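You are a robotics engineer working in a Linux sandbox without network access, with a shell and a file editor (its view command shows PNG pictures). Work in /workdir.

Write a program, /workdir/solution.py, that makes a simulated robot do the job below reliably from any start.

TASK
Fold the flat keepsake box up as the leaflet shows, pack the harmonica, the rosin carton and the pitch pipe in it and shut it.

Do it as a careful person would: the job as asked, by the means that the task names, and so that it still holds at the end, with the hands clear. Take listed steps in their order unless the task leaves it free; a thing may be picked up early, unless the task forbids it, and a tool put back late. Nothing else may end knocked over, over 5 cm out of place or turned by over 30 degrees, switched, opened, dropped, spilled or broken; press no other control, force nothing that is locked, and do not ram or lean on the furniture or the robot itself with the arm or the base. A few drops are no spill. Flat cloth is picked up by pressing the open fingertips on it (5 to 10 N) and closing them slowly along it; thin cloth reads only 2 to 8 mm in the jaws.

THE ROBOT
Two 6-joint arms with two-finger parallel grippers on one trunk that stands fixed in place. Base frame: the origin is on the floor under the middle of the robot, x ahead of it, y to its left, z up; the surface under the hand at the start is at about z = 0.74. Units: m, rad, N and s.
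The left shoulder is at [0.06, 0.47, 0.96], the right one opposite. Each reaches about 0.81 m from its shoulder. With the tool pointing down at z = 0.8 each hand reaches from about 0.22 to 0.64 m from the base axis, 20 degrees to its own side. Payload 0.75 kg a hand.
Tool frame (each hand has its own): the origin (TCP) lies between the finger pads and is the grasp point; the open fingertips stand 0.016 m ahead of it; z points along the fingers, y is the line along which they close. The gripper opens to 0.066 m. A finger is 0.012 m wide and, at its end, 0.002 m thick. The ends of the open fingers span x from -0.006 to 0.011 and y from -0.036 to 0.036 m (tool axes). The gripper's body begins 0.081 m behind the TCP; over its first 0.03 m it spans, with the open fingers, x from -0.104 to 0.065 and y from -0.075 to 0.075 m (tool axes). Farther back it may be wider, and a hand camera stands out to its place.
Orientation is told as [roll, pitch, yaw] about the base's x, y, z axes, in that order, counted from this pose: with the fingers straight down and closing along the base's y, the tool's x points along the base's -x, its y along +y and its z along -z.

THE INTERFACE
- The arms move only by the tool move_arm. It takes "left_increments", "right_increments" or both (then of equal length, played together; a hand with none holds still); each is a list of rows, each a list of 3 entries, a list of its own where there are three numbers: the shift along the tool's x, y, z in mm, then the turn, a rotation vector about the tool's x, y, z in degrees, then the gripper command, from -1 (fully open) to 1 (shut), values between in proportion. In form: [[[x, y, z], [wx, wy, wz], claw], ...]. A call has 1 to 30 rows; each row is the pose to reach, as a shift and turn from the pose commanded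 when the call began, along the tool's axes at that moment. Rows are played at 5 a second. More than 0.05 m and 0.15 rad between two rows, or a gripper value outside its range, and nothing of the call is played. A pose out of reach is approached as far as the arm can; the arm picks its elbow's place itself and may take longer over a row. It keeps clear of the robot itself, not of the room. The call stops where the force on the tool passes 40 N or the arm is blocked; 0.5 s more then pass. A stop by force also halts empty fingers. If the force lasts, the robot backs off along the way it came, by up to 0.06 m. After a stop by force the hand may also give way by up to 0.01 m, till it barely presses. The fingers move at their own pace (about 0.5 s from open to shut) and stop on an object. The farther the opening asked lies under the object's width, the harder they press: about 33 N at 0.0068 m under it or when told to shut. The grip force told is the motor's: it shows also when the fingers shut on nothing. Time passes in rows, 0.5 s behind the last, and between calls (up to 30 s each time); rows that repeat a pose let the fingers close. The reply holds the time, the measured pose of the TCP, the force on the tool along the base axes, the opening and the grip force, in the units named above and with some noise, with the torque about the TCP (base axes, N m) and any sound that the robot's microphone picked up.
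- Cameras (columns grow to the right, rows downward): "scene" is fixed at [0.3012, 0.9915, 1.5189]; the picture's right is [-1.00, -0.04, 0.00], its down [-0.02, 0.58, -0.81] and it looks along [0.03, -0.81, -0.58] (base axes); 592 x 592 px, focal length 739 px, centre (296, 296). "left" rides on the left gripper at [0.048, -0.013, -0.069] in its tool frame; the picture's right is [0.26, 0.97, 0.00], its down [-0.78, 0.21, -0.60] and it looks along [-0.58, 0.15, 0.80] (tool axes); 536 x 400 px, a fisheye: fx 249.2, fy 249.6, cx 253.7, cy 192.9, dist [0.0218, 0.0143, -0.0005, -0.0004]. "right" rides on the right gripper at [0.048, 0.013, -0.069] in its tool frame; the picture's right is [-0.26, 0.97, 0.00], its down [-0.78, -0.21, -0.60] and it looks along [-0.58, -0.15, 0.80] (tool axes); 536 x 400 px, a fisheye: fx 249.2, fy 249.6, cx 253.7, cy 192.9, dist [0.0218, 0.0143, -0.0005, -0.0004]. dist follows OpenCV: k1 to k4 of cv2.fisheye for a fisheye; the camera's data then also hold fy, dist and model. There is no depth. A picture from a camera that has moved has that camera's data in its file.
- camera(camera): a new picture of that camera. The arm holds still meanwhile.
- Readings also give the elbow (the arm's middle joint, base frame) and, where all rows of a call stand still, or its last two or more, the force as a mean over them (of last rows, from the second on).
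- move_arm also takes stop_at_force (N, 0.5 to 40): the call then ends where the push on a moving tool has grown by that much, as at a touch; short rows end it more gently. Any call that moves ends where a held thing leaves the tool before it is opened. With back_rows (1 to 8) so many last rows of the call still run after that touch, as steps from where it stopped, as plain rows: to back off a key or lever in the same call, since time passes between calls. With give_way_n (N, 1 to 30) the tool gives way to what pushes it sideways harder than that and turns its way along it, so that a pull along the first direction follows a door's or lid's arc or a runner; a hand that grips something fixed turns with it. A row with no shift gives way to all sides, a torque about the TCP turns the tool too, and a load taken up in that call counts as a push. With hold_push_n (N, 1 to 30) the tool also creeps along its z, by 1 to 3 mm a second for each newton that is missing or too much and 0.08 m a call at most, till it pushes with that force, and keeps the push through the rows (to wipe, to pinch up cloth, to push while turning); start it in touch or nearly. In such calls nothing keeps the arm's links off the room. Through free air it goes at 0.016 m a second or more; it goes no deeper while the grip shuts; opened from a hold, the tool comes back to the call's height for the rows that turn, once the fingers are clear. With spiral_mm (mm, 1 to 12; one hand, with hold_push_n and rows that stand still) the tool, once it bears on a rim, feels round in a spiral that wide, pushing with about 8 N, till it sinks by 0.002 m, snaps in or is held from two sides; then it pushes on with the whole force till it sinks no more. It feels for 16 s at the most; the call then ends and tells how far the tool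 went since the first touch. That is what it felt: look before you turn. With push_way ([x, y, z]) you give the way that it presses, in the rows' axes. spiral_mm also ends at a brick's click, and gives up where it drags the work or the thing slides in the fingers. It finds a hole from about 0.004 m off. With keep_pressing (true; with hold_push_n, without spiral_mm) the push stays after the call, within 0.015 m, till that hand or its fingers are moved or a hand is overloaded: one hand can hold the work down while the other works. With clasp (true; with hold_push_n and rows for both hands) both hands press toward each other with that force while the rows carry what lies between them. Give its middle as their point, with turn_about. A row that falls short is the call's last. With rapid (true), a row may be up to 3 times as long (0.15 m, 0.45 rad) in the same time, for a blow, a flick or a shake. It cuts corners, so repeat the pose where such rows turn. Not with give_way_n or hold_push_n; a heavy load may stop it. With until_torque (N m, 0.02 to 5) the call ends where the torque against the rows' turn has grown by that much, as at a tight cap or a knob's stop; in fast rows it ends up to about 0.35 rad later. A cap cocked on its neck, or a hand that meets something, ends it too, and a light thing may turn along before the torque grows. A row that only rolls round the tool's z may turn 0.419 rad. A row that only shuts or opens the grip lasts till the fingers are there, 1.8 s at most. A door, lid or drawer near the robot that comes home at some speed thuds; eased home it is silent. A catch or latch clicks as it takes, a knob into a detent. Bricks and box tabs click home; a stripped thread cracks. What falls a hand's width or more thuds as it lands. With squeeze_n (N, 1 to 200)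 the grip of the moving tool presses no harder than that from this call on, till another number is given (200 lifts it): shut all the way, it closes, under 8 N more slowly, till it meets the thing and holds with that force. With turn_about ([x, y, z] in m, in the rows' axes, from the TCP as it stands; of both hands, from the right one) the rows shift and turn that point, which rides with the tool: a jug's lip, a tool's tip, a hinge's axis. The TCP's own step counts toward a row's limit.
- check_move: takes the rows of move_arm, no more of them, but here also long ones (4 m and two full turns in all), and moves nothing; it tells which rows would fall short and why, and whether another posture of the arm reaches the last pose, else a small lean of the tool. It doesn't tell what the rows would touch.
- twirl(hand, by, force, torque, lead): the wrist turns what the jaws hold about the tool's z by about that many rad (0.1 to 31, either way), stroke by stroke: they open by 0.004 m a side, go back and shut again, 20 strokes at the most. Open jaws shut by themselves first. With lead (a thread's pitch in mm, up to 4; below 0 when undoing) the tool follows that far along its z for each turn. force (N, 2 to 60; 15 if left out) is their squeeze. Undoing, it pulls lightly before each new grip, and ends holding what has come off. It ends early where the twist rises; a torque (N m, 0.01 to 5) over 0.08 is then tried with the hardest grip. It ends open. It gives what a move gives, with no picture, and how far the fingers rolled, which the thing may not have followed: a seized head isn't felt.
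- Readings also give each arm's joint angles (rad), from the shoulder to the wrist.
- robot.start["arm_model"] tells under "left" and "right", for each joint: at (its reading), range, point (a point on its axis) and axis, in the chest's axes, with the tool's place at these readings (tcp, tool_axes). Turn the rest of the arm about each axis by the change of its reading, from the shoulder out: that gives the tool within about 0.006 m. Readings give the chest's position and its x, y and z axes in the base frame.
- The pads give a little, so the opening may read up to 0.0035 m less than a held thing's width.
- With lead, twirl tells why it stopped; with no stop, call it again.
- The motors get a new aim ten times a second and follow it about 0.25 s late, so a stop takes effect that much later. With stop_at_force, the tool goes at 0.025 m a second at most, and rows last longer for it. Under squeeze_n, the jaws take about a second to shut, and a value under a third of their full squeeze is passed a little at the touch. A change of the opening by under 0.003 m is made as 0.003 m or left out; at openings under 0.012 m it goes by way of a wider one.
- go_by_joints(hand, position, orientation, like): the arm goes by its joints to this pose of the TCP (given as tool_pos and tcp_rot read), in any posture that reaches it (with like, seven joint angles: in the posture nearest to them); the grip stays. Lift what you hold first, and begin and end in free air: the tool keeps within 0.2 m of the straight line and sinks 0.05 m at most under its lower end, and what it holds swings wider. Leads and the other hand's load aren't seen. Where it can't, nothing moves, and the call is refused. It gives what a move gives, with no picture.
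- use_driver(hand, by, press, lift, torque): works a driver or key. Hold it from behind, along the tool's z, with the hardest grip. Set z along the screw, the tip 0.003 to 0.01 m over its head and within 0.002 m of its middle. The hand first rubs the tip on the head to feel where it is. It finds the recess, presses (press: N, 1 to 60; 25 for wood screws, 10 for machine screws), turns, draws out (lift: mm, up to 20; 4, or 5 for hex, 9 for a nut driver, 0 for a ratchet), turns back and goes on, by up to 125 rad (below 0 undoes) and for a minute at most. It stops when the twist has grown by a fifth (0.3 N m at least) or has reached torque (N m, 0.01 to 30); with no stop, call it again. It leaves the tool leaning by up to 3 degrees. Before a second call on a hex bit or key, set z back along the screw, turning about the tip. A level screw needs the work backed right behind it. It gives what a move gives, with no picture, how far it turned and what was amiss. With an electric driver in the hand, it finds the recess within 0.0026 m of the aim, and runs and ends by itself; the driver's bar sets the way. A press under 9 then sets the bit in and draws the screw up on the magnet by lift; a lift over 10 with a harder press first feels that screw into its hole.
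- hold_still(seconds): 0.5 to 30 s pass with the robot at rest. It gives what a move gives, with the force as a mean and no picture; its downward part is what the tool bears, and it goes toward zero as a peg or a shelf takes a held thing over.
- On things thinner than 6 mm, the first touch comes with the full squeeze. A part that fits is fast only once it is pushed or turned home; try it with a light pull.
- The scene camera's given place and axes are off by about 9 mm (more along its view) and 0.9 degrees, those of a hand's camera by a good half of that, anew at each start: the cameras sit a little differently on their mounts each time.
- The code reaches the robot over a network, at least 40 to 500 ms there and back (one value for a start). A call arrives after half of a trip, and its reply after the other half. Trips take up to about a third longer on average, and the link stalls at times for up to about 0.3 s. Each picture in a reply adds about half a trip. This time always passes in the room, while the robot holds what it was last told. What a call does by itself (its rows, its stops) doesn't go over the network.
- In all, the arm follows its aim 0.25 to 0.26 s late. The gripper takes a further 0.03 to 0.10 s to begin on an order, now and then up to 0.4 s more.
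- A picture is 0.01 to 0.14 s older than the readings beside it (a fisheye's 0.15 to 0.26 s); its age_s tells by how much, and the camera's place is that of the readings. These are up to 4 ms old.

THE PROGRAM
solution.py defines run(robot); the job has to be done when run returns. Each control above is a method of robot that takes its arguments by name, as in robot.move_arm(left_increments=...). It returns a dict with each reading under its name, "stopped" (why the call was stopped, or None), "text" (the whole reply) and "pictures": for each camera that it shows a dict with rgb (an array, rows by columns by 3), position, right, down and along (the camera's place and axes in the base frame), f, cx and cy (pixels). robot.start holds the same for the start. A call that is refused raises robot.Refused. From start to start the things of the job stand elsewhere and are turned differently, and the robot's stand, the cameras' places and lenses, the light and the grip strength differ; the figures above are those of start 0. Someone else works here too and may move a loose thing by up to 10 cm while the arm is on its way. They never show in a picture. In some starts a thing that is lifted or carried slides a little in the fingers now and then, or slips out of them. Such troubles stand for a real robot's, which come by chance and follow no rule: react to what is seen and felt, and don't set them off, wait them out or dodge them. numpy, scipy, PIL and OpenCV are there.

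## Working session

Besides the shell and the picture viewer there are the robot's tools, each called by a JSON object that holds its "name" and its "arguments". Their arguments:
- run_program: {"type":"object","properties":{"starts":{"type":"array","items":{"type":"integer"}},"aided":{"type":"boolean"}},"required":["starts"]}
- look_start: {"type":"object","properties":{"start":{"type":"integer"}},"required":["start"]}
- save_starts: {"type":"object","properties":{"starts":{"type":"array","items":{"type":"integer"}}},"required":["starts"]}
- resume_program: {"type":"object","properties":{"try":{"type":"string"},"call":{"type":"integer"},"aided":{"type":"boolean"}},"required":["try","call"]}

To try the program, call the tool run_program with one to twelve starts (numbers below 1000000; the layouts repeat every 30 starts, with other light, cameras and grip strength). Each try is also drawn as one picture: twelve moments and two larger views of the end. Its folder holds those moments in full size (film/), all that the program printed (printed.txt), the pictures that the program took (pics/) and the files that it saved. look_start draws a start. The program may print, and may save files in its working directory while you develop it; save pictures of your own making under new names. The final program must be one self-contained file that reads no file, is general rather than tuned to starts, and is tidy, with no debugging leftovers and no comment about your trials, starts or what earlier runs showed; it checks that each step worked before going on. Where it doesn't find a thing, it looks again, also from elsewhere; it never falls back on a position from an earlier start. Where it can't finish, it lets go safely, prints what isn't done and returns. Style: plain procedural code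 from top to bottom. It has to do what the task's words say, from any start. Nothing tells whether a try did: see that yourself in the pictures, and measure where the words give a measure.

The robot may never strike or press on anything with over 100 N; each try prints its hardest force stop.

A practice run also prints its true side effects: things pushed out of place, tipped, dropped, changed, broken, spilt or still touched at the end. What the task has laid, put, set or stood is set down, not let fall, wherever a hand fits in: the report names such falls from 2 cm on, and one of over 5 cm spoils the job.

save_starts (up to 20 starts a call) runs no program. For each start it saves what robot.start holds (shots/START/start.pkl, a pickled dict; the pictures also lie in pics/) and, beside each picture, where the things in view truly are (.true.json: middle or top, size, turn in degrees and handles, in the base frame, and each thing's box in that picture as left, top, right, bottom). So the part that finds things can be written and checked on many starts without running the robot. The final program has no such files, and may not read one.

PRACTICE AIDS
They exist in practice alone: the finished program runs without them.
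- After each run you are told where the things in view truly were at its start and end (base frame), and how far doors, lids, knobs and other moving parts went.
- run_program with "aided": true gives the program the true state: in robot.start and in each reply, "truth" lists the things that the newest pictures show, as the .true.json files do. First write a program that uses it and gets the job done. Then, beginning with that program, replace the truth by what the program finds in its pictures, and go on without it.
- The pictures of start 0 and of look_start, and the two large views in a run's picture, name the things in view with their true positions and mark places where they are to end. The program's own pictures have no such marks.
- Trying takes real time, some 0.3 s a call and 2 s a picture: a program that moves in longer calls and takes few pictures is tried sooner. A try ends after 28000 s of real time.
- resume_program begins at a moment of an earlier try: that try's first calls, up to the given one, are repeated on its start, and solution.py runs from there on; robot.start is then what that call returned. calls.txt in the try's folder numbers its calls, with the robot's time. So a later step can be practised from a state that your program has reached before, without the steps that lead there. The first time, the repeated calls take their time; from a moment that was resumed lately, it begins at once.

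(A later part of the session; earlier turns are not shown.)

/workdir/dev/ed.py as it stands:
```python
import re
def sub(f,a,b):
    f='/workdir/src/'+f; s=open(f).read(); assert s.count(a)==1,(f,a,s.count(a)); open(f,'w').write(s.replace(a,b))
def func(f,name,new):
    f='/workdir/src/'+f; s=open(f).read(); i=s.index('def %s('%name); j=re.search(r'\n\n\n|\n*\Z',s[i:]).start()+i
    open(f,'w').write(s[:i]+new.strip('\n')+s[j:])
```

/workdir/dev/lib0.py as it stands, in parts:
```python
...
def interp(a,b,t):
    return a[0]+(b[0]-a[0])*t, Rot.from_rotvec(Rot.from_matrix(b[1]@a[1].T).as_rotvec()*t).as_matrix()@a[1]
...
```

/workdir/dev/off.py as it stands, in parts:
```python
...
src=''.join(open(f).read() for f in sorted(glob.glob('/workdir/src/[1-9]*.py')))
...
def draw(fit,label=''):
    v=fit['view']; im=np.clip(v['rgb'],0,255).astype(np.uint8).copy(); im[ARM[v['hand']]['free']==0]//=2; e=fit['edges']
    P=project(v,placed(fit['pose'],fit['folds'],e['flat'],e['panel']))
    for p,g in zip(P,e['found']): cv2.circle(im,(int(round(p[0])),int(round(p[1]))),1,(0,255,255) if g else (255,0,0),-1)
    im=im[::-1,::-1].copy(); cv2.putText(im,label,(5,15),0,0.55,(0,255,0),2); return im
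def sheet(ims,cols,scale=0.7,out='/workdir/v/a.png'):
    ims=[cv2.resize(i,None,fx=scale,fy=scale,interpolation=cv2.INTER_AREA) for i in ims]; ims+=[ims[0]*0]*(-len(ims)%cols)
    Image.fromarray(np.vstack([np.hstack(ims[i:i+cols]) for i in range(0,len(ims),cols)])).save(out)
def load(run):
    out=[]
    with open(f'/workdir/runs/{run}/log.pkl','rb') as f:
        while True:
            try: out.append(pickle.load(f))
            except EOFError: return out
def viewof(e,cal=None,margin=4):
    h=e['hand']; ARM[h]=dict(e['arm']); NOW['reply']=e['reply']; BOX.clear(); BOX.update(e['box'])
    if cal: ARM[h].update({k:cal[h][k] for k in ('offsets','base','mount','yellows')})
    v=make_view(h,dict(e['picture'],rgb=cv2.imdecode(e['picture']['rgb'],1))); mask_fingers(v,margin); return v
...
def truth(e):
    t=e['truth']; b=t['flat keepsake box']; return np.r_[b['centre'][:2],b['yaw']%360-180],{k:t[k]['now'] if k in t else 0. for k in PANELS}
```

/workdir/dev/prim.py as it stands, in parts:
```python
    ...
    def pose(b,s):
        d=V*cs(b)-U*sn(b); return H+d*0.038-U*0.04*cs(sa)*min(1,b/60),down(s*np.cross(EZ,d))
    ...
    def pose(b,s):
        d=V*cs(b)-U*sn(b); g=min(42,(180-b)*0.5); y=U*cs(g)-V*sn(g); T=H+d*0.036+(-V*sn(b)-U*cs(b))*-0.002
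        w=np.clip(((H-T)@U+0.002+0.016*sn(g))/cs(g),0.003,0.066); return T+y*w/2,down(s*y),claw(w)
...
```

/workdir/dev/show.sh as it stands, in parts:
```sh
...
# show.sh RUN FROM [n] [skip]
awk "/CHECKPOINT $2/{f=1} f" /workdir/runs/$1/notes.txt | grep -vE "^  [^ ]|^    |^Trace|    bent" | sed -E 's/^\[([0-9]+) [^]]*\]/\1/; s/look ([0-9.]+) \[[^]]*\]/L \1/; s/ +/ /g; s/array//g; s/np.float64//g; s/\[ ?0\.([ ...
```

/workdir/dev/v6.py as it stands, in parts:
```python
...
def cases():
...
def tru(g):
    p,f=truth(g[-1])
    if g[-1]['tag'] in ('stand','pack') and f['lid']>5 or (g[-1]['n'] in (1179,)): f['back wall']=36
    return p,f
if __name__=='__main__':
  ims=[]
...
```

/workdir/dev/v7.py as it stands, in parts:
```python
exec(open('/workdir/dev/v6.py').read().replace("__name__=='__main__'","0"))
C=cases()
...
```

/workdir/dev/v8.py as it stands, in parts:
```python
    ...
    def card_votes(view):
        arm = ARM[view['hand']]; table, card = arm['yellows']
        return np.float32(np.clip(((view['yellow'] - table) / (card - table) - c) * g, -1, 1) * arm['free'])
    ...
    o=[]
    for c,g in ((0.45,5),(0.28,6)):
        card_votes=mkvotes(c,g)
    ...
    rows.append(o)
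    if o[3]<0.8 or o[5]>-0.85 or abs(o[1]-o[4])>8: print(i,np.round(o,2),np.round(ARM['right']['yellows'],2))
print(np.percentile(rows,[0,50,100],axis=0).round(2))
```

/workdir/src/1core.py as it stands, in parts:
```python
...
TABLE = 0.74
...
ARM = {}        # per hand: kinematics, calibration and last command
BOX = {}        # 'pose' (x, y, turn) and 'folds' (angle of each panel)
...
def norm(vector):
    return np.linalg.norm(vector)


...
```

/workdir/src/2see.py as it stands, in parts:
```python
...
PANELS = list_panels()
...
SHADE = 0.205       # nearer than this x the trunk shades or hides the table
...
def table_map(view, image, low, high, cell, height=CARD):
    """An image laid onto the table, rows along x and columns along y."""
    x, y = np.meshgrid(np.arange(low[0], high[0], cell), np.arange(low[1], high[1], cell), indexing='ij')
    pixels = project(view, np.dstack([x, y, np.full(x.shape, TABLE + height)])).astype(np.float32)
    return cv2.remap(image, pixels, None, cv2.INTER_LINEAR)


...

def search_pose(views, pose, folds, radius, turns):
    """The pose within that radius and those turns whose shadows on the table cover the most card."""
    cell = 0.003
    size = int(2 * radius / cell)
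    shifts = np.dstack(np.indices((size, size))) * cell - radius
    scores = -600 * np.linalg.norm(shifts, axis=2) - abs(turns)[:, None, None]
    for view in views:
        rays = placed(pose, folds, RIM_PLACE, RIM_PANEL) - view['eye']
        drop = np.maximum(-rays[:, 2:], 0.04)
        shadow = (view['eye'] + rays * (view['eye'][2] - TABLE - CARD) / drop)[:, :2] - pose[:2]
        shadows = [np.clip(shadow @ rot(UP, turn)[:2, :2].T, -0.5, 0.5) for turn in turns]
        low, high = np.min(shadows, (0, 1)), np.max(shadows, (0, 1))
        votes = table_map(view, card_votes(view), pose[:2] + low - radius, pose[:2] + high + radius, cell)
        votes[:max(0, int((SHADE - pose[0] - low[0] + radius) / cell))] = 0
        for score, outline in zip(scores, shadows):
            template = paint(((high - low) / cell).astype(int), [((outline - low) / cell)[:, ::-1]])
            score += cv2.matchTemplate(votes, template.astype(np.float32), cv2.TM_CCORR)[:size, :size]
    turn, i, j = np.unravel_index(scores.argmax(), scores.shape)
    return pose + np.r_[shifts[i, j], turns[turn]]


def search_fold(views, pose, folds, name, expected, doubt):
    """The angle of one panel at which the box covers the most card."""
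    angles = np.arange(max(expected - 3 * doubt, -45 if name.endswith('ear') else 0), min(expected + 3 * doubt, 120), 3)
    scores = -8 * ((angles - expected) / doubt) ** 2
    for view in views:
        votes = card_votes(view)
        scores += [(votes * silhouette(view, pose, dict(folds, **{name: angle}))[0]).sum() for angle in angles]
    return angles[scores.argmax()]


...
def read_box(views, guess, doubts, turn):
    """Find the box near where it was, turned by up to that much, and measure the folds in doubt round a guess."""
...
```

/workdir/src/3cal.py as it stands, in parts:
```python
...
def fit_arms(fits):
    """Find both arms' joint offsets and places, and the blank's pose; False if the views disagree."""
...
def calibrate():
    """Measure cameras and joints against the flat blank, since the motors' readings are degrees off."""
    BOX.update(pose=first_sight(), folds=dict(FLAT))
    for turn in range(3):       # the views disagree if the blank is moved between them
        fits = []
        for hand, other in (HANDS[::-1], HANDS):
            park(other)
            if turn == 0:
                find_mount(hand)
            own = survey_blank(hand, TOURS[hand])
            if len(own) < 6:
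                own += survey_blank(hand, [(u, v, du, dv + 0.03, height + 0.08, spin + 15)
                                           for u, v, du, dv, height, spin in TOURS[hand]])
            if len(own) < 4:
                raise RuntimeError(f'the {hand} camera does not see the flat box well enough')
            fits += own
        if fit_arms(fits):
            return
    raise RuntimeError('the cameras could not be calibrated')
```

```bash
cd /workdir; cat > dev/v9.py <<'E'
exec(open('/workdir/dev/off.py').read())
RUNS=['075_start32','075_start35','075_start37','075_start41','075_start51','075_start54','078_start40','078_start44','078_start48'][int(sys.argv[1])::2]
NAME=dict(far='far side',near='near side',flap='flap',nwing='near wing',fwing='far wing',front='inner wall')
out=[]
for r in RUNS:
    L=[e for e in load(r) if e['tag'] in ('far','near','ears','front','flap','nwing','fwing')]
    groups=[]
    for e in L:
        if groups and len(groups[-1])<2 and np.allclose(groups[-1][-1]['box']['pose'],e['box']['pose']) and groups[-1][-1]['box']['folds']==e['box']['folds'] and e['n']-groups[-1][-1]['n']<=5: groups[-1].append(e)
        else: groups.append([e])
    for g in groups[::2]:
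        p,f=truth(g[-1]); tag=g[0]['tag']
        if norm(g[0]['box']['pose'][:2]-p[:2])>0.1: continue
        row=[]
        for k in (1,0.68):
            views=[viewof(e) for e in g]; a=ARM['right']; a['yellows']=[a['yellows'][0],a['yellows'][0]+k*(a['yellows'][1]-a['yellows'][0])]
            doubts={}; name=None; guesses=[{}]
            if len(g)==2 and tag in NAME:
                name=NAME[tag]; doubts={ear: 6 for ear in PANELS if PANELS[ear][0] == name and ear.endswith('ear')}; doubts[name]=25
                if tag=='front' and f['front wall']>20:
                    names = ('front wall', 'wall top', 'inner wall', 'far front ear', 'near front ear'); name='front wall'
                    guesses=[dict(zip(names,s)) for s in ((90, 90, 90, 90, 90), (52, 31, 70, 83, 83), (30, 3, 40, 80, 80), (0, 1, 22, 80, 80))]; doubts={'front wall': 8, 'inner wall': 8}
            fit=max([read_box(views,dict(BOX['folds'],**gu),doubts,12) for gu in guesses],key=lambda x:x['cover'])
            row+=[fit['share'],norm(fit['pose'][:2]-p[:2])*1000,abs(fit['pose'][2]-p[2]),fit['folds'][name]-f[name] if name else 0]
        out.append(row)
        if abs(row[3]-row[7])>3 or abs(row[1]-row[5])>2 or min(row[0],row[4])<0.65: print(r[-2:],tag,g[0]['n'],len(g),np.round(row,2))
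print(len(out)); print(np.percentile(np.abs(out),[0,50,90,100],axis=0).round(2))
E
export OMP_NUM_THREADS=1 OPENBLAS_NUM_THREADS=1; time (python3 dev/v9.py 0 > /tmp/o0 2>&1 &  python3 dev/v9.py 1 > /tmp/o1 2>&1; wait); cat /tmp/o0 /tmp/o1
```

```text
32 near 380 2 [  0.01 168.44  92.44   5.1    0.01 155.36  93.53   2.1 ]
32 near 417 2 [  0.04 185.37 131.74  11.2    0.06 168.28 128.48  13.7 ]
32 near 454 2 [  0.03 205.86 129.3   -0.7    0.04 168.24 131.02  17.3 ]
51 front 633 2 [ 0.86  7.98  0.55 -0.08  0.85  5.91  0.34 -0.11]
51 fwing 1037 2 [  0.79   5.21   0.05 -10.     0.87   7.04   0.74  -2.8 ]
40 front 644 2 [  0.84   9.67   0.24   4.92   0.82  19.22   0.25 -21.09]
40 fwing 890 2 [  0.82   0.46   0.3  -11.01   0.84   2.77   0.46  -1.46]
79
[[  0.01   0.46   0.     0.     0.01   2.14   0.01   0.  ]
 [  0.89   4.71   0.32   0.38   0.93   4.42   0.29   0.59]
 [  0.97   9.82   1.02   4.12   0.97  10.49   1.02   2.59]
 [  0.98 205.86 131.74  11.2    0.98 168.28 131.02  21.09]]
35 near 426 2 [  0.03  75.    10.16 -72.75   0.05  74.52   7.65 -86.24]
35 near 484 2 [  0.03 235.64  93.58 -70.69   0.04 219.5   93.88 -76.69]
35 near 498 2 [  0.03 250.75 131.27 -64.49   0.04 268.49 129.05  -0.85]
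35 near 521 2 [  0.06 269.34 157.19 -13.43   0.06 204.61 132.11 -76.49]
35 near 535 2 [  0.06 122.58   7.47  10.27   0.05 125.77   5.81  -0.  ]
35 fwing 949 2 [ 0.77  3.28  0.1  -6.72  0.92  1.4   0.44 -0.54]
35 fwing 1003 2 [ 0.84  4.95  0.12 -9.48  0.88  1.41  0.01 -1.18]
54 front 703 2 [ 0.87 12.93  0.54  4.86  0.89  5.98  0.72  0.19]
69
[[  0.03   0.95   0.     0.     0.04   0.79   0.01   0.  ]
 [  0.92   4.04   0.4    0.96   0.92   3.74   0.45   0.61]
 [  0.97   6.88   0.9    5.23   0.97   6.57   0.85   3.58]
 [  0.98 269.34 157.19  72.75   0.97 268.49 132.11  86.24]]
real	0m44.630s
user	1m21.774s
sys	0m0.311s
```

```bash
cd /workdir; cat > dev/v10.py <<'E'
exec(open('/workdir/dev/off.py').read())
L=load('078_start40'); i=[e['n'] for e in L].index(644); g=L[i:i+2]; p,f=truth(g[-1]); print({k:round(x) for k,x in f.items() if abs(x)>1},p); print({k:round(x) for k,x in g[0]['box']['folds'].items() if abs(x)>1})
ims=[]
for k in (1,0.68):
    views=[viewof(e) for e in g]; a=ARM['right']; a['yellows']=[a['yellows'][0],a['yellows'][0]+k*(a['yellows'][1]-a['yellows'][0])]
    fit=read_box(views,BOX['folds'],{'inner wall':25},12); print(fit['pose'],fit['share'],fit['error'],{k:round(x) for k,x in fit['folds'].items() if abs(x)>1})
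    for st,ed in fit['all']:
        ims.append(draw(dict(view=st[0],pose=st[1],folds=st[2],edges=ed),str(k))); ims.append(cv2.cvtColor(((card_votes(st[0])+1)*127).astype(np.uint8),cv2.COLOR_GRAY2RGB)[::-1,::-1].copy())
sheet(ims,4,0.8)
E
python3 dev/v10.py; sed -n '/CHECKPOINT ears/,/CHECKPOINT front/p' runs/078_start40/notes.txt | cut -c1-220 | head -8
```

```text
{'front wall': 89, 'wall top': 90, 'inner wall': 89, 'far side': 90, 'far front ear': 90, 'far back ear': 95, 'near side': 90, 'near front ear': 90, 'near back ear': 96} [ 0.33 -0.16  0.  ]
{'inner wall': 19, 'far side': 88, 'far front ear': 79, 'far back ear': 96, 'near side': 90, 'near front ear': 79, 'near back ear': 96}
[  0.32  -0.25 -11.02] 0.15841584158415842 [0.   0.   0.44] {'inner wall': 60, 'far side': 88, 'far front ear': 79, 'far back ear': 96, 'near side': 90, 'near front ear': 79, 'near back ear': 96}
[  0.33  -0.25 -10.41] 0.1590909090909091 [0.   0.   0.46] {'inner wall': 43, 'far side': 89, 'far front ear': 79, 'far back ear': 96, 'near side': 90, 'near front ear': 79, 'near back ear': 96}
[553 944s 1721s] CHECKPOINT ears
[573 974s 1779s] stroke inner wall rest 0 behind 11 lean 47 w 46 reached 0/150   true 46.100 foot -9.0 [0, 2, 46] [ 0.385 -0.267  5.   ] | -3:w64 f0 a0, -3:w60 f10 a0, -3:w56 f11 a-0, -3:w56 f15 a-0, 3:w56 f14 a3, 9:w56 
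[582 993s 1806s] look 0.85 [ 0.389 -0.269  4.397] [ 4.295 -0.921  0.397] innerW=19~2.3/19
[595 1014s 1845s] look 0.89 [ 0.333 -0.161  0.155] [ 3.586 -0.086  0.155] 
[607 1034s 1885s]    roll [10. 39.] [1, 10, 40] [ 0.329 -0.161  0.   ] [ 1.26  -0.397  1.229] w 0.0
[608 1036s 1890s]    roll [31. 46.] [20, 14, 49] [ 0.329 -0.161  0.   ] [1.528 0.214 0.608] w 5.5
[609 1037s 1893s]    roll [52. 46.] [45, 12, 48] [ 0.329 -0.161  0.   ] [-2.942 -2.069  1.053] w 21.7
[610 1039s 1896s]    roll [74. 46.] [69, 11, 46] [ 0.329 -0.161  0.   ] [-3.916 -3.603  2.239] w 39.4
```

View /workdir/v/a.png

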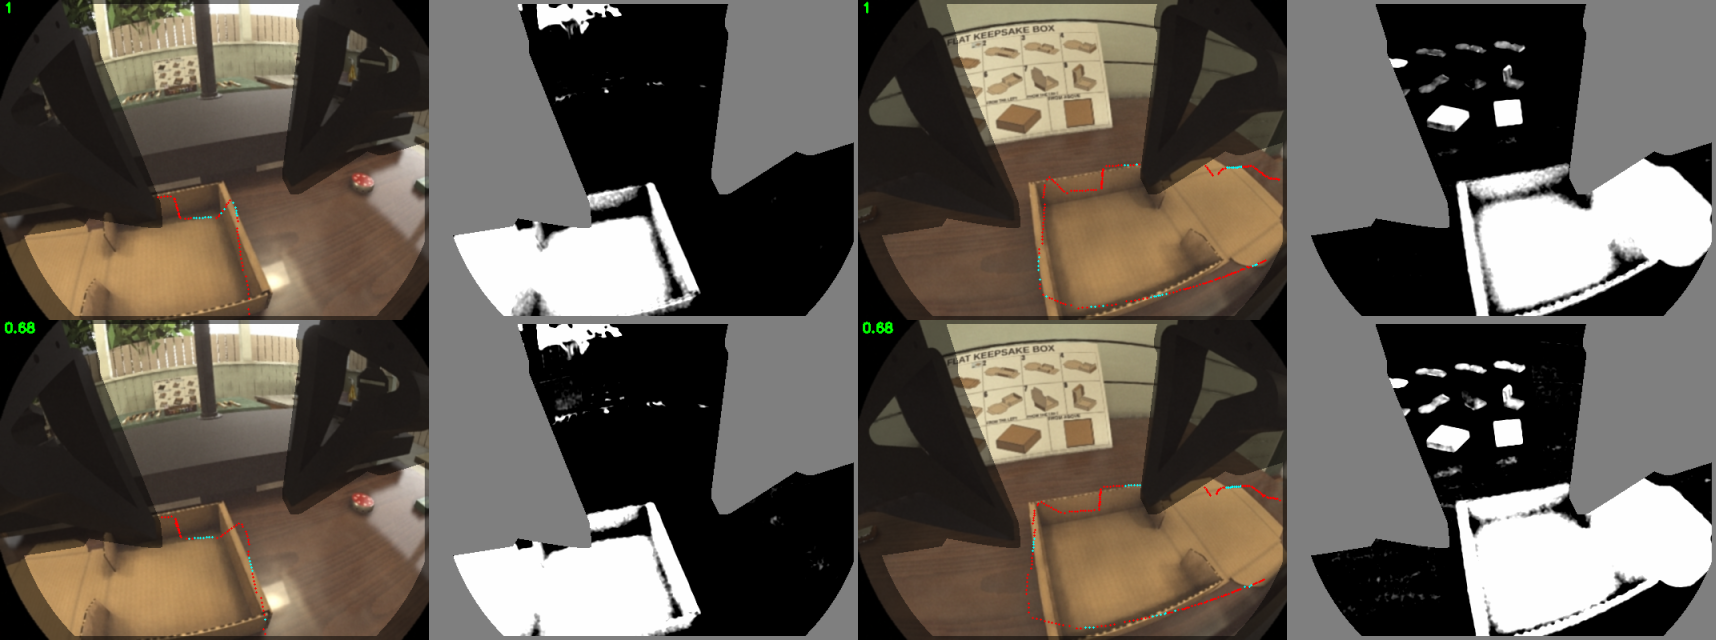

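```bash
cd /workdir; cat > dev/v11.py <<'E'
exec(open('/workdir/dev/off.py').read())
RUNS=['075_start35','075_start37','075_start41','075_start51','075_start54','078_start40'][int(sys.argv[1])::2]
names = ('front wall', 'wall top', 'inner wall', 'far front ear', 'near front ear')
guesses=[dict(zip(names,s)) for s in ((90, 90, 90, 90, 90), (52, 31, 70, 83, 83), (30, 3, 40, 80, 80), (0, 1, 22, 80, 80))]; doubts={'front wall': 8, 'inner wall': 8}
for r in RUNS:
    L=[e for e in load(r) if e['tag']=='front']; g=L[-2:]; p,f=truth(g[-1])
    for k in (1,0.68):
        views=[viewof(e) for e in g]; a=ARM['right']; a['yellows']=[a['yellows'][0],a['yellows'][0]+k*(a['yellows'][1]-a['yellows'][0])]
        fits=[read_box(views,dict(BOX['folds'],**gu),doubts,12) for gu in guesses]
        print(r[-2:],k,round(f['front wall']),[(round(x['cover']),round(float(x['share']),2),round(x['folds']['front wall']),round(norm(x['pose'][:2]-p[:2])*1000)) for x in fits])
E
export OMP_NUM_THREADS=1 OPENBLAS_NUM_THREADS=1; time (python3 dev/v11.py 0 > /tmp/o0 2>&1 &  python3 dev/v11.py 1 > /tmp/o1 2>&1; wait); cat /tmp/o0 /tmp/o1; grep -h -A1 'guesses' runs/07[58]*/notes.txt | grep -B1 frontW | cut -c1-230 | sed 's/np.float64//g' | grep guesses | head -30 | cut -c18-200
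```

```text
35 1 89 [(60444, 0.85, 91, 6), (59915, 0.85, 68, 17), (54620, 0.15, 11, 90), (54842, 0.15, 8, 89)]
35 0.68 89 [(70791, 0.86, 90, 5), (70129, 0.86, 72, 13), (63758, 0.17, 15, 87), (63679, 0.18, 5, 86)]
41 1 89 [(61482, 0.87, 89, 5), (61352, 0.8, 69, 19), (58453, 0.29, 16, 84), (57140, 0.18, 7, 90)]
41 0.68 89 [(68805, 0.88, 89, 5), (68724, 0.84, 70, 17), (64309, 0.39, 9, 91), (64595, 0.27, 12, 88)]
54 1 89 [(64348, 0.87, 94, 13), (63895, 0.85, 73, 14), (58448, 0.17, 10, 88), (58424, 0.16, 10, 85)]
54 0.68 89 [(73601, 0.89, 90, 6), (73368, 0.88, 74, 10), (66786, 0.17, 16, 85), (66729, 0.18, 6, 83)]
37 1 90 [(67143, 0.88, 88, 5), (66558, 0.8, 67, 23), (61685, 0.17, 11, 97), (62200, 0.23, 5, 100)]
37 0.68 90 [(74592, 0.87, 88, 5), (74067, 0.83, 67, 23), (68869, 0.22, 11, 95), (68852, 0.24, 6, 98)]
51 1 89 [(61054, 0.86, 89, 8), (60720, 0.88, 70, 23), (55686, 0.14, 13, 97), (55842, 0.15, 10, 99)]
51 0.68 89 [(70498, 0.85, 89, 6), (70372, 0.9, 72, 20), (64067, 0.17, 13, 94), (64091, 0.17, 6, 93)]
40 1 89 [(57234, 0.84, 94, 10), (56930, 0.83, 68, 21), (53364, 0.16, 11, 90), (53210, 0.14, 8, 86)]
40 0.68 89 [(67417, 0.85, 92, 6), (67440, 0.82, 68, 19), (61765, 0.16, 12, 89), (61799, 0.17, 9, 89)]
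    guesses [(62137, (0.5), [61, 90, 102, 90, 90]), (62166, (0.55), [47, 31, 91, 83, 83]), (63343, (0.77), [33, 4, 58, 80, 80]), (63336, (0.77), [33, 1, 61, 80, 80])]
    guesses [(58347, (0.7), [72, 90, 124, 90, 90]), (58928, (0.88), [49, 31, 74, 83, 83]), (55450, (0.39), [16, 3, 34, 80, 80]), (54922, (0.4), [7, 1, 45, 80, 80])]
    guesses [(61199, (0.87), [89, 90, 90, 90, 90]), (60784, (0.84), [72, 30, 77, 83, 83]), (56218, (0.18), [5, 3, 31, 80, 80]), (56262, (0.17), [4, 1, 34, 80, 80])]
    guesses [(60423, (0.85), [91, 90, 90, 90, 90]), (59829, (0.83), [68, 30, 79, 83, 83]), (53876, (0.15), [11, 3, 20, 80, 80]), (54030, (0.14), [8, 1, 29, 80, 80])]
   guesses [(67178, (0.88), [88, 90, 90, 90, 90]), (66549, (0.79), [68, 30, 77, 83, 83]), (61684, (0.18), [11, 3, 16, 80, 80]), (62158, (0.23), [5, 1, 17, 80, 80])]
    guesses [(47031, (0.83), [88, 90, 90, 90, 90]), (46489, (0.8), [71, 29, 78, 83, 83]), (41889, (0.33), [13, 3, 20, 80, 80]), (42353, (0.33), [5, 1, 34, 80, 80])]
    guesses [(62128, (0.87), [90, 90, 90, 90, 90]), (62066, (0.83), [71, 30, 79, 83, 83]), (57300, (0.18), [7, 3, 32, 80, 80]), (57262, (0.18), [8, 1, 31, 80, 80])]
    guesses [(52891, (0.78), [89, 90, 90, 90, 90]), (52776, (0.72), [65, 31, 78, 83, 83]), (50778, (0.17), [11, 3, 21, 80, 80]), (50820, (0.16), [8, 1, 27, 80, 80])]
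    guesses [(38589, (0.52), [78, 90, 100, 90, 90]), (39541, (0.65), [43, 31, 27, 83, 83]), (39272, (0.25), [18, 4, 52, 80, 80]), (39073, (0.17), [26, 1, 44, 80, 80])]
    guesses [(59525, (0.48), [87, 90, 90, 90, 90]), (60864, (0.63), [43, 31, 91, 83, 83]), (60873, (0.44), [26, 3, 50, 80, 80]), (60299, (0.38), [10, 1, 46, 80, 80])]
    guesses [(55338, (0.68), [87, 90, 90, 90, 90]), (56076, (0.74), [44, 31, 91, 83, 83]), (56327, (0.7), [50, 3, 48, 80, 80]), (48084, (0.62), [20, 1, 45, 80, 80])]
    guesses [(53669, (0.89), [87, 90, 90, 90, 90]), (53195, (0.78), [65, 30, 82, 83, 83]), (50765, (0.42), [20, 3, 26, 80, 80]), (50582, (0.26), [10, 1, 34, 80, 80])]
    guesses [(61132, (0.88), [89, 90, 90, 90, 90]), (60799, (0.87), [71, 30, 77, 83, 83]), (55751, (0.15), [13, 3, 16, 80, 80]), (55910, (0.15), [10, 1, 23, 80, 80])]
    guesses [(68699, (0.47), [61, 90, 102, 90, 90]), (74723, (0.63), [28, 31, 46, 83, 83]), (83766, (0.88), [-1, 3, 14, 80, 80]), (83743, (0.87), [-1, 1, 18, 80, 80])]
    guesses [(46542, (0.56), [105, 90, 90, 90, 90]), (47011, (0.63), [49, 31, 91, 83, 83]), (46625, (0.26), [19, 3, 47, 80, 80]), (46361, (0.24), [16, 1, 50, 80, 80])]
    guesses [(68776, (0.63), [86, 90, 90, 90, 90]), (71786, (0.69), [31, 31, 44, 83, 83]), (72124, (0.77), [52, 3, 42, 80, 80]), (72635, (0.67), [49, 1, 48, 80, 80])]
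    guesses [(63460, (0.63), [86, 90, 90, 90, 90]), (69144, (0.72), [37, 30, 33, 83, 83]), (69048, (0.76), [50, 3, 41, 80, 80]), (69172, (0.77), [48, 1, 45, 80, 80])]
]    guesses [(59836, (0.83), [89, 90, 102, 90, 90]), (59420, (0.79), [72, 30, 81, 83, 83]), (53732, (0.17), [11, 3, 21, 80, 80]), (53910, (0.16), [8, 1, 31, 80, 80])]
    guesses [(64294, (0.87), [94, 90, 90, 90, 90]), (63867, (0.86), [72, 30, 78, 83, 83]), (58536, (0.17), [10, 3, 21, 80, 80]), (58493, (0.16), [10, 1, 30, 80, 80])]
    guesses [(59654, (0.81), [91, 90, 90, 90, 90]), (59256, (0.8), [48, 31, 82, 83, 83]), (57120, (0.37), [14, 3, 18, 80, 80]), (57442, (0.38), [-8, 1, 33, 80, 80])]
    guesses [(62269, (0.89), [88, 90, 105, 90, 90]), (62009, (0.82), [65, 30, 75, 83, 83]), (57401, (0.15), [12, 3, 31, 80, 80]), (57553, (0.17), [-4, 1, 17, 80, 80])]
    guesses [(61512, (0.85), [91, 90, 105, 90, 90]), (61247, (0.85), [70, 30, 78, 83, 83]), (56249, (0.14), [10, 3, 18, 80, 80]), (56271, (0.15), [9, 1, 23, 80, 80])]
    guesses [(57593, (0.84), [94, 90, 90, 90, 90]), (57275, (0.85), [68, 30, 80, 83, 83]), (53682, (0.15), [11, 3, 48, 80, 80]), (53506, (0.14), [8, 1, 38, 80, 80])]
    guesses [(56673, (0.85), [89, 90, 99, 90, 90]), (56358, (0.79), [67, 29, 77, 83, 83]), (51574, (0.16), [14, 3, 23, 80, 80]), (51601, (0.15), [12, 1, 33, 80, 80])]
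    guesses [(54359, (0.37), [83, 90, 90, 90, 90]), (54437, (0.38), [80, 31, 68, 83, 83]), (53121, (0.22), [39, 3, 40, 80, 80]), (51802, (0.2), [3, 1, 40, 80, 80])]
    guesses [(62307, (0.51), [86, 90, 90, 90, 90]), (61847, (0.42), [80, 31, 82, 83, 83]), (62392, (0.58), [48, 4, 49, 80, 80]), (61945, (0.46), [29, 1, 61, 80, 80])]
    guesses [(59935, (0.86), [89, 90, 90, 90, 90]), (59688, (0.77), [68, 30, 77, 83, 83]), (54832, (0.15), [11, 3, 23, 80, 80]), (55189, (0.13), [2, 1, 34, 80, 80])]
    guesses [(60660, (0.86), [90, 90, 90, 90, 90]), (60027, (0.81), [75, 29, 76, 83, 83]), (54958, (0.15), [12, 3, 25, 80, 80]), (55183, (0.16), [7, 1, 39, 80, 80])]
]    guesses [(61850, (0.82), [88, 90, 90, 90, 90]), (61575, (0.83), [77, 30, 84, 83, 83]), (56118, (0.17), [10, 3, 21, 80, 80]), (56318, (0.16), [4, 1, 31, 80, 80])]
    guesses [(56421, (0.84), [91, 90, 90, 90, 90]), (56247, (0.85), [69, 30, 80, 83, 83]), (52473, (0.13), [9, 3, 21, 80, 80]), (54017, (0.4), [-6, 1, 28, 80, 80])]
real	0m7.356s
user	0m14.328s
sys	0m0.132s
```

```bash
cd /workdir; cat > dev/v12.py <<'E'
exec(open('/workdir/dev/v6.py').read().replace("__name__=='__main__'","0"))
C=cases(); mode=sys.argv[1]
import inspect
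if mode=='soft':
    s=src[src.index('def search_pose'):src.index('def search_fold')].replace('card_votes(view), pose','np.maximum(card_votes(view), -0.4), pose'); exec(s)
LOW=((0, 0, 58), (20, 2, 58), (37, 13, 58)); HIGH=((37, 13, 58), (91, 61, 88), (90, 89, 88))
rng=np.random.default_rng(0); out=[]
for r,g in C:
  for trial in range(2):
    views=[viewof(e) for e in g]; p,f=tru(g); a=ARM[g[0]['hand']]; a['yellows']=[a['yellows'][0],a['yellows'][0]+0.68*(a['yellows'][1]-a['yellows'][0])]
    if trial or norm(BOX['pose'][:2]-p[:2])>0.1: BOX['pose']=p+rng.normal(size=3)*[0.02,0.02,5]
    turn=12 if abs(BOX['pose'][2]-p[2])<12 else 24
    if len(g)==2:
        guesses=[{'back wall': wall, 'lid': lid, 'far wing': wings, 'near wing': wings,'flap':82} for wall, lid, wings in (HIGH if g[0]['tag']=='shut' else LOW)]
        doubts = {'back wall': 10, 'lid': 10, 'flap': 5, 'far wing': 4, 'near wing': 4}
    else:
        guesses=[{'back wall':f['back wall']-3,'lid':f['lid']+4,'flap':82}]; doubts={}
    fits=[read_box(views,dict(BOX['folds'],**gu),doubts,turn) for gu in guesses]
    fit=max(fits,key=lambda x:x['cover']); F=fit['folds']
    row=[fit['share'],norm(fit['pose'][:2]-p[:2])*1000,abs(fit['pose'][2]-p[2]),F['back wall']-f['back wall'],F['back wall']+F['lid']-f['back wall']-f['lid'],F['flap']-f['flap']]
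    out.append(row)
    if row[0]<0.7 or row[1]>11 or abs(row[3])>9 or abs(row[4])>5: print(r[-2:],g[0]['tag'],g[0]['hand'][0],g[0]['n'],len(g),trial,np.round(row,2),[(round(x['cover']),round(float(x['share']),2)) for x in fits])
print(mode,len(out)); print(np.percentile(np.abs(out),[0,50,90,100],axis=0).round(2))
E
export OMP_NUM_THREADS=1 OPENBLAS_NUM_THREADS=1; time (python3 dev/v12.py plain > /tmp/o0 2>&1 &  python3 dev/v12.py soft > /tmp/o1 2>&1; wait); cat /tmp/o0 /tmp/o1
```

```text
35 stand r 1072 2 0 [ 0.91  2.28  0.28 -9.84  2.78 -2.45] [(68233, 0.9), (68233, 0.9), (68252, 0.91)]
35 stand r 1072 2 1 [ 0.9   2.29  0.3  -9.69  2.76 -2.41] [(68256, 0.9), (68257, 0.9), (68225, 0.91)]
35 stand l 1176 2 0 [ 0.85  4.73  0.69 -9.34  2.36 -4.19] [(58080, 0.39), (68183, 0.86), (68185, 0.85)]
41 stand r 874 2 0 [ 0.92  5.42  0.43 -9.36  4.11 -3.52] [(69526, 0.92), (69526, 0.92), (69531, 0.92)]
41 shut r 1073 2 0 [ 0.85  6.24  0.18 -4.37 -5.27 -8.4 ] [(49255, 0.65), (69686, 0.67), (70614, 0.85)]
40 shut l 1168 2 0 [  0.33 126.47   0.12 -22.06 -21.5    9.04] [(42092, 0.33), (37967, 0.23), (38624, 0.21)]
40 shut l 1168 2 1 [  0.33 126.45   0.17 -22.04 -21.49   9.05] [(42096, 0.33), (38260, 0.22), (38639, 0.2)]
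40 shut l 1182 2 1 [ 0.61  5.36  0.22  2.35  0.61 -2.25] [(53224, 0.61), (36444, 0.28), (33067, 0.17)]
40 shut l 1237 2 0 [ 0.39 23.14  0.35 14.48  4.11 12.02] [(46958, 0.39), (32593, 0.16), (32544, 0.3)]
40 shut l 1255 2 0 [  0.31 152.9    0.12 -23.6  -25.39  11.62] [(38486, 0.31), (36950, 0.27), (36961, 0.23)]
40 shut l 1255 2 1 [  0.3  135.88   0.08 -19.17 -23.02  11.58] [(40124, 0.3), (36728, 0.28), (36845, 0.23)]
40 shut l 1325 2 0 [ 0.39 22.28  0.75 14.38  3.33 12.8 ] [(47224, 0.39), (34931, 0.26), (33379, 0.23)]
plain 92
[[  0.3    2.28   0.02   0.02   0.02   0.15]
 [  0.83   5.82   0.35   3.83   1.26   5.14]
 [  0.9    8.02   0.76   9.24   3.54   9.1 ]
 [  0.92 152.9    1.11  23.6   25.39  12.8 ]]
35 stand r 1072 2 0 [  0.9    2.29   0.31 -10.81   3.21  -2.3 ] [(68233, 0.9), (68233, 0.9), (68226, 0.9)]
35 stand r 1072 2 1 [ 0.9   2.29  0.3  -9.69  2.76 -2.41] [(68256, 0.9), (68257, 0.9), (68253, 0.9)]
35 shut r 1313 2 1 [ 0.76  5.09  0.77 -4.5  -5.17 -8.8 ] [(43493, 0.64), (71892, 0.7), (72688, 0.76)]
41 shut r 1073 2 0 [ 0.85  6.24  0.18 -4.37 -5.27 -8.4 ] [(49254, 0.65), (69686, 0.67), (70614, 0.85)]
51 stand l 1178 2 1 [ 0.5  27.91  0.08 -9.05 15.06  0.76] [(50395, 0.35), (59198, 0.5), (59177, 0.51)]
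51 shut r 1345 2 1 [ 0.78  4.87  0.81 -4.68 -6.03 -8.1 ] [(49351, 0.72), (72920, 0.65), (74226, 0.78)]
40 shut l 1255 2 1 [  0.28 130.46   0.14 -20.03 -21.56  11.62] [(40575, 0.28), (36728, 0.28), (36836, 0.22)]
soft 92
[[  0.28   2.29   0.02   0.02   0.02   0.01]
 [  0.83   5.82   0.36   3.64   1.43   4.64]
 [  0.9    7.51   0.79   7.04   3.21   9.1 ]
 [  0.92 130.46   1.11  20.03  21.56  12.44]]
real	1m38.025s
user	3m10.522s
sys	0m0.863s
```

```bash
cd /workdir; python3 - <<'E'
s=open('dev/v12.py').read()
s=s.replace("LOW=((0","""if mode in ('angle','both'):
    s=src[src.index('def search_pose'):src.index('def search_fold')]
    s=s.replace("        votes[:max(0,", "        x, y = np.indices(votes.shape) * cell + (pose[:2] + low - radius - view['eye'][:2])[:, None, None]\\n        votes *= 1.5*(1 + (x ** 2 + y ** 2) / (view['eye'][2] - TABLE) ** 2) ** -1.5\\n        votes[:max(0,")
    if mode=='both': s=s.replace('card_votes(view), pose','np.maximum(card_votes(view), -0.5), pose')
    exec(s)
LOW=((0""")
open('dev/v12.py','w').write(s)
E
export OMP_NUM_THREADS=1 OPENBLAS_NUM_THREADS=1; time (python3 dev/v12.py angle > /tmp/o0 2>&1 &  python3 dev/v12.py both > /tmp/o1 2>&1; wait); cat /tmp/o0 /tmp/o1
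```

```text
35 stand r 1072 2 0 [ 0.9   2.29  0.3  -9.9   2.82 -2.43] [(68233, 0.9), (68233, 0.9), (68251, 0.9)]
35 stand r 1072 2 1 [ 0.9   2.29  0.3  -9.68  2.75 -2.43] [(68259, 0.9), (68234, 0.9), (68259, 0.9)]
51 shut r 1345 2 1 [ 0.69 13.91  0.91 17.09 -3.84 -8.1 ] [(49391, 0.72), (73688, 0.69), (73650, 0.68)]
54 shut r 1187 2 1 [ 0.6   5.31  0.81 10.36 -5.   -8.5 ] [(44250, 0.6), (71720, 0.61), (72199, 0.6)]
40 shut l 1237 2 1 [ 0.67  7.68  0.53  0.02  0.55 12.82] [(49962, 0.67), (39906, 0.27), (33712, 0.19)]
angle 92
[[ 0.6   2.29  0.04  0.02  0.02  0.03]
 [ 0.83  5.88  0.36  3.78  1.    4.94]
 [ 0.9   7.45  0.79  7.24  2.91  8.8 ]
 [ 0.92 13.91  1.11 17.09  5.   12.82]]
35 stand r 1072 2 0 [  0.9    2.28   0.31 -10.81   3.21  -2.3 ] [(68233, 0.9), (68233, 0.9), (68231, 0.9)]
35 stand r 1072 2 1 [ 0.9   2.29  0.3  -9.91  2.82 -2.43] [(68256, 0.9), (68232, 0.9), (68258, 0.9)]
51 shut r 1345 2 1 [ 0.8   4.48  0.79 -4.24 -5.86 -8.1 ] [(49342, 0.71), (73688, 0.69), (74208, 0.8)]
54 shut r 1187 2 1 [ 0.69  4.53  0.75 12.6  -4.02 -8.5 ] [(43669, 0.59), (71404, 0.67), (71947, 0.69)]
40 shut l 1237 2 1 [ 0.67  7.68  0.53  0.02  0.55 12.82] [(49962, 0.67), (39537, 0.3), (29227, 0.27)]
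both 92
[[ 0.67  2.28  0.03  0.02  0.02  0.04]
 [ 0.83  5.81  0.35  3.77  1.    4.72]
 [ 0.9   7.21  0.79  6.69  2.95  8.8 ]
 [ 0.92  8.54  1.11 12.6   5.86 12.82]]
real	1m33.643s
user	3m3.492s
sys	0m1.071s
```

```bash
cd /workdir; cp -r src dev/src_bak7; cat > /tmp/e1.py <<'E'
exec(open('/workdir/dev/ed.py').read())
sub('2see.py','''        votes = table_map(view, card_votes(view), pose[:2] + low - radius, pose[:2] + high + radius, cell)
        votes[:max(0, int((SHADE - pose[0] - low[0] + radius) / cell))] = 0
''','''        corner = pose[:2] + low - radius
        votes = table_map(view, np.maximum(card_votes(view), -0.5), corner, pose[:2] + high + radius, cell)
        places = corner + np.dstack(np.indices(votes.shape)) * cell
        slant = np.linalg.norm(places - view['eye'][:2], axis=2) / (view['eye'][2] - TABLE)
        votes *= 1.5 * (1 + slant ** 2) ** -1.5 * (places[..., 0] > SHADE)      # each cell by its size in the picture
''')
sub('3cal.py','''        if fit_arms(fits):
            return
''','''        if fit_arms(fits):
            for arm in ARM.values():        # raised panels lie in shade and look less yellow than the flat blank
                arm['yellows'] = np.interp([0, 0.7], [0, 1], arm['yellows'])
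            return
''')
E
python3 /tmp/e1.py; sed -i 's/for c,g in ((0.45,5),(0.28,6)):/for c,g in ((0.45,5),):/; s/if o\[3\]<0.8 or o\[5\]>-0.85 or abs(o\[1\]-o\[4\])>8/if o[0]<0.88 or o[1]>23/' dev/v8.py; sed -i 's/for k in (1,0.68):/for k in (1,0.7):/' dev/v9.py
export OMP_NUM_THREADS=1 OPENBLAS_NUM_THREADS=1; (python3 dev/v8.py 0 > /tmp/o0 2>&1 &  python3 dev/v8.py 1 > /tmp/o1 2>&1; wait); cat /tmp/o0 /tmp/o1;  sed -i 's/for g in groups\[::2\]:/for g in groups:/' dev/v9.py; (python3 dev/v9.py 0 > /tmp/o0 2>&1 &  python3 dev/v9.py 1 > /tmp/o1 2>&1; wait); cat /tmp/o0 /tmp/o1 | grep -v '\[ *0\.0'
```

```text
[[ 0.9   1.01 -1.  ]
 [ 0.94  6.   -0.99]
 [ 0.96 22.92 -0.88]]
[[ 0.89  1.05 -1.  ]
 [ 0.94  6.23 -0.99]
 [ 0.96 21.74 -0.9 ]]
51 front 633 2 [ 0.88  7.16  0.39  4.84  0.84  5.79  0.32 -0.14]
51 fwing 1009 2 [ 0.76  5.7   0.56 -7.36  0.83  7.17  0.15 -4.26]
51 fwing 1037 2 [  0.79   5.21   0.05 -10.     0.87   6.96   0.68  -2.53]
51 fwing 1065 2 [ 0.8   5.61  0.13 -9.02  0.85  6.77  0.26 -1.13]
40 fwing 890 2 [  0.82   0.46   0.3  -11.01   0.84   2.82   0.46  -1.27]
159
 [  0.89   4.68   0.31   0.72   0.92   4.65   0.29   0.67]
 [  0.97  10.71   1.05   5.07   0.97  10.74   1.06   3.11]
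 [  0.98  60.24 162.77  48.98   0.98 113.3  161.73  47.74]]
35 near 426 2 [ 0.22 34.22  0.46 30.22  0.25 34.99  0.01 30.14]
35 near 433 2 [ 0.22  5.26  5.91 10.44  0.31  4.5   4.16  0.07]
35 near 535 2 [ 0.29  3.81  0.23  0.44  0.3   4.6   0.24 -1.83]
35 front 721 2 [0.83 9.39 0.69 4.7  0.86 5.4  0.61 0.93]
35 fwing 949 2 [ 0.75  2.78  0.   -5.85  0.91  1.36  0.44 -0.67]
35 fwing 975 2 [ 0.76  4.26  0.04 -7.8   0.89  1.37  0.21 -0.57]
35 fwing 1003 2 [ 0.77  3.8   0.35 -4.98  0.89  1.52  0.09 -1.28]
54 front 703 2 [ 0.87 12.93  0.54  4.86  0.86  6.1   0.71  0.14]
54 fwing 919 2 [ 0.73  3.29  0.65 -4.4   0.9   4.68  0.06 -0.66]
137
 [  0.9    3.8    0.32   0.73   0.92   3.81   0.33   0.62]
 [  0.97   6.4    0.82   4.39   0.97   6.25   0.77   3.48]
 [  0.98 215.28 150.47  58.49   0.98 171.42 166.3   61.47]]
```

```bash
cd /workdir; cat dev/slips.py | head -30; python3 dev/slips.py 075; python3 dev/slips.py 078; grep -h 'stroke near side' runs/078_start44/notes.txt | cut -c1-420 | head -4; grep -h 'stroke far side' runs/078_start44/notes.txt | cut -c1-420 | head -4
```

```text
import sys,re,collections,glob
for run in sys.argv[1:]:
    C=collections.defaultdict(lambda:[0,0,0,0]); 
    for f in glob.glob('/workdir/runs/%s_*/notes.txt'%run):
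        last=None
        for l in open(f):
            m=re.search(r'stroke (\w+ ?\w*?) rest (\d+) behind (\d+) lean (-?\d+) w (\d+) reached (-?\d+)/(\d+) (SLIP)? ?(OVER)? ?true (\S+)',l)
            if m:
                r=int(m.group(2)); cat=0 if r<3 else 3 if r<20 else 20 if r<33 else 33
                c=C[m.group(1),cat]; c[0]+=1; c[1]+=bool(m.group(8)); c[2]+=bool(m.group(9)); last=(c,r)
            elif last and '] look' in l:
                g=re.search(r'(?:farS|nearS|flap|innerW|nearWg|farWg)=(-?\d+)~',l)
                if g and int(g.group(1))>=last[1]+5: last[0][3]+=1
                last=None
    print(run,'n/slip/over/gain:',' | '.join('%s %d: %s'%(k[0],k[1],'/'.join(map(str,C[k]))) for k in sorted(C)))
075 n/slip/over/gain: far side 0: 25/22/0/6 | far side 3: 9/0/0/9 | far side 20: 11/0/1/11 | far side 33: 20/0/2/20 | far wing 0: 24/18/2/10 | far wing 3: 10/4/3/10 | far wing 20: 3/0/0/3 | far wing 33: 12/0/0/12 | flap 0: 12/4/4/11 | flap 3: 9/5/0/5 | flap 20: 10/1/1/8 | flap 33: 15/0/0/14 | inner wall 0: 11/1/0/11 | inner wall 3: 1/0/0/1 | near side 0: 12/6/5/12 | near side 3: 10/0/2/10 | near side 20: 6/0/0/6 | near side 33: 27/0/8/23 | near wing 0: 32/22/6/10 | near wing 3: 3/0/1/3 | near wing 20: 8/0/1/7 | near wing 33: 9/0/0/9
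078 n/slip/over/gain: far side 0: 19/15/1/9 | far side 3: 10/0/2/9 | far side 20: 11/0/0/11 | far side 33: 18/0/3/17 | far wing 0: 13/12/0/9 | far wing 3: 8/0/0/8 | far wing 20: 3/0/0/3 | far wing 33: 10/0/0/9 | flap 0: 9/7/1/9 | flap 3: 5/1/0/5 | flap 20: 4/2/0/4 | flap 33: 14/0/0/14 | inner wall 0: 9/1/0/9 | inner wall 3: 1/0/0/1 | near side 0: 50/21/24/9 | near side 3: 5/0/1/4 | near side 20: 7/0/0/7 | near side 33: 21/0/6/19 | near wing 0: 21/9/10/8 | near wing 3: 10/0/7/6 | near wing 20: 4/0/0/4 | near wing 33: 7/0/0/7
[467 798s 1330s] stroke near side rest 0 behind 9 lean -3 w 57 reached 0/160  OVER true 0.100 foot -6.3  | -3:w66 f0 a0, -3:w58 f2 a0, -3:w57 f0 a0
[486 834s 1396s] stroke near side rest 0 behind 9 lean -4 w 51 reached 0/160  OVER true 0.200 foot -4.3  | -4:w64 f0 a0, -4:w56 f0 a0, -4:w51 f6 a0
[507 872s 1473s] stroke near side rest 0 behind 9 lean 3 w 52 reached 0/160  OVER true 0.300 foot -3.4  | -3:w66 f0 a0, -3:w58 f0 a0, -3:w54 f8 a0, -3:w54 f21 a1, 3:w52 f0 a0
[543 935s 1590s] stroke near side rest 0 behind 9 lean 9 w 40 reached 0/160 SLIP  true 0.000 foot -10.2  | -3:w66 f0 a0, -3:w58 f0 a0, -3:w56 f13 a-0, -3:w56 f22 a-0, 3:w51 f5 a5, 9:w40 f0 a0
[138 228s 286s] stroke far side rest 0 behind 9 lean 16 w 47 reached 0/160 SLIP  true 0.100 foot -14.4  | -2:w66 f0 a0, -2:w60 f2 a0, -2:w58 f13 a0, -2:w58 f13 a-0, 4:w58 f13 a6, 10:w56 f21 a11, 16:w47 f0 a0
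[183 306s 402s] stroke far side rest 0 behind 9 lean 22 w 24 reached 0/160 SLIP  true -0.000 foot -11.7  | -2:w65 f0 a0, -2:w58 f1 a0, -2:w53 f7 a-0, -2:w49 f9 a0, -2:w47 f13 a0, -2:w43 f9 a-0, -2:w40 f9 a-0, -2:w37 f13 a-0, -2:w37 f20 a-0, 4:w35 f13 a2, 10:w34 f22 a7, 16:w34 f22 a13, 22:w24 f0 a-0
[233 393s 536s] stroke far side rest 0 behind 9 lean 3 w 39 reached 0/160  OVER true -0.000 foot -11.4  | -3:w66 f0 a0, -3:w58 f1 a0, -3:w54 f9 a0, -3:w49 f7 a0, -3:w48 f12 a0, -3:w42 f5 a-0, -3:w40 f14 a0, -3:w40 f14 a-0, 3:w39 f0 a-0
[291 488s 700s] stroke far side rest 0 behind 9 lean 50 w 45 reached 0/160   true 50.500 foot -9.1  | -2:w66 f1 a0, -2:w58 f1 a0, -2:w54 f7 a-0, -2:w49 f7 a-0, -2:w46 f11 a-0, -2:w46 f22 a0, 4:w46 f22 a5, 10:w46 f22 a11, 16:w46 f21 a16, 22:w46 f22 a22, 28:w46 f21 a28, 34:w46 f21 a34, 40:w45 f21 a41, 46:w45 f20 a46, 50:w45 f20 a50
```

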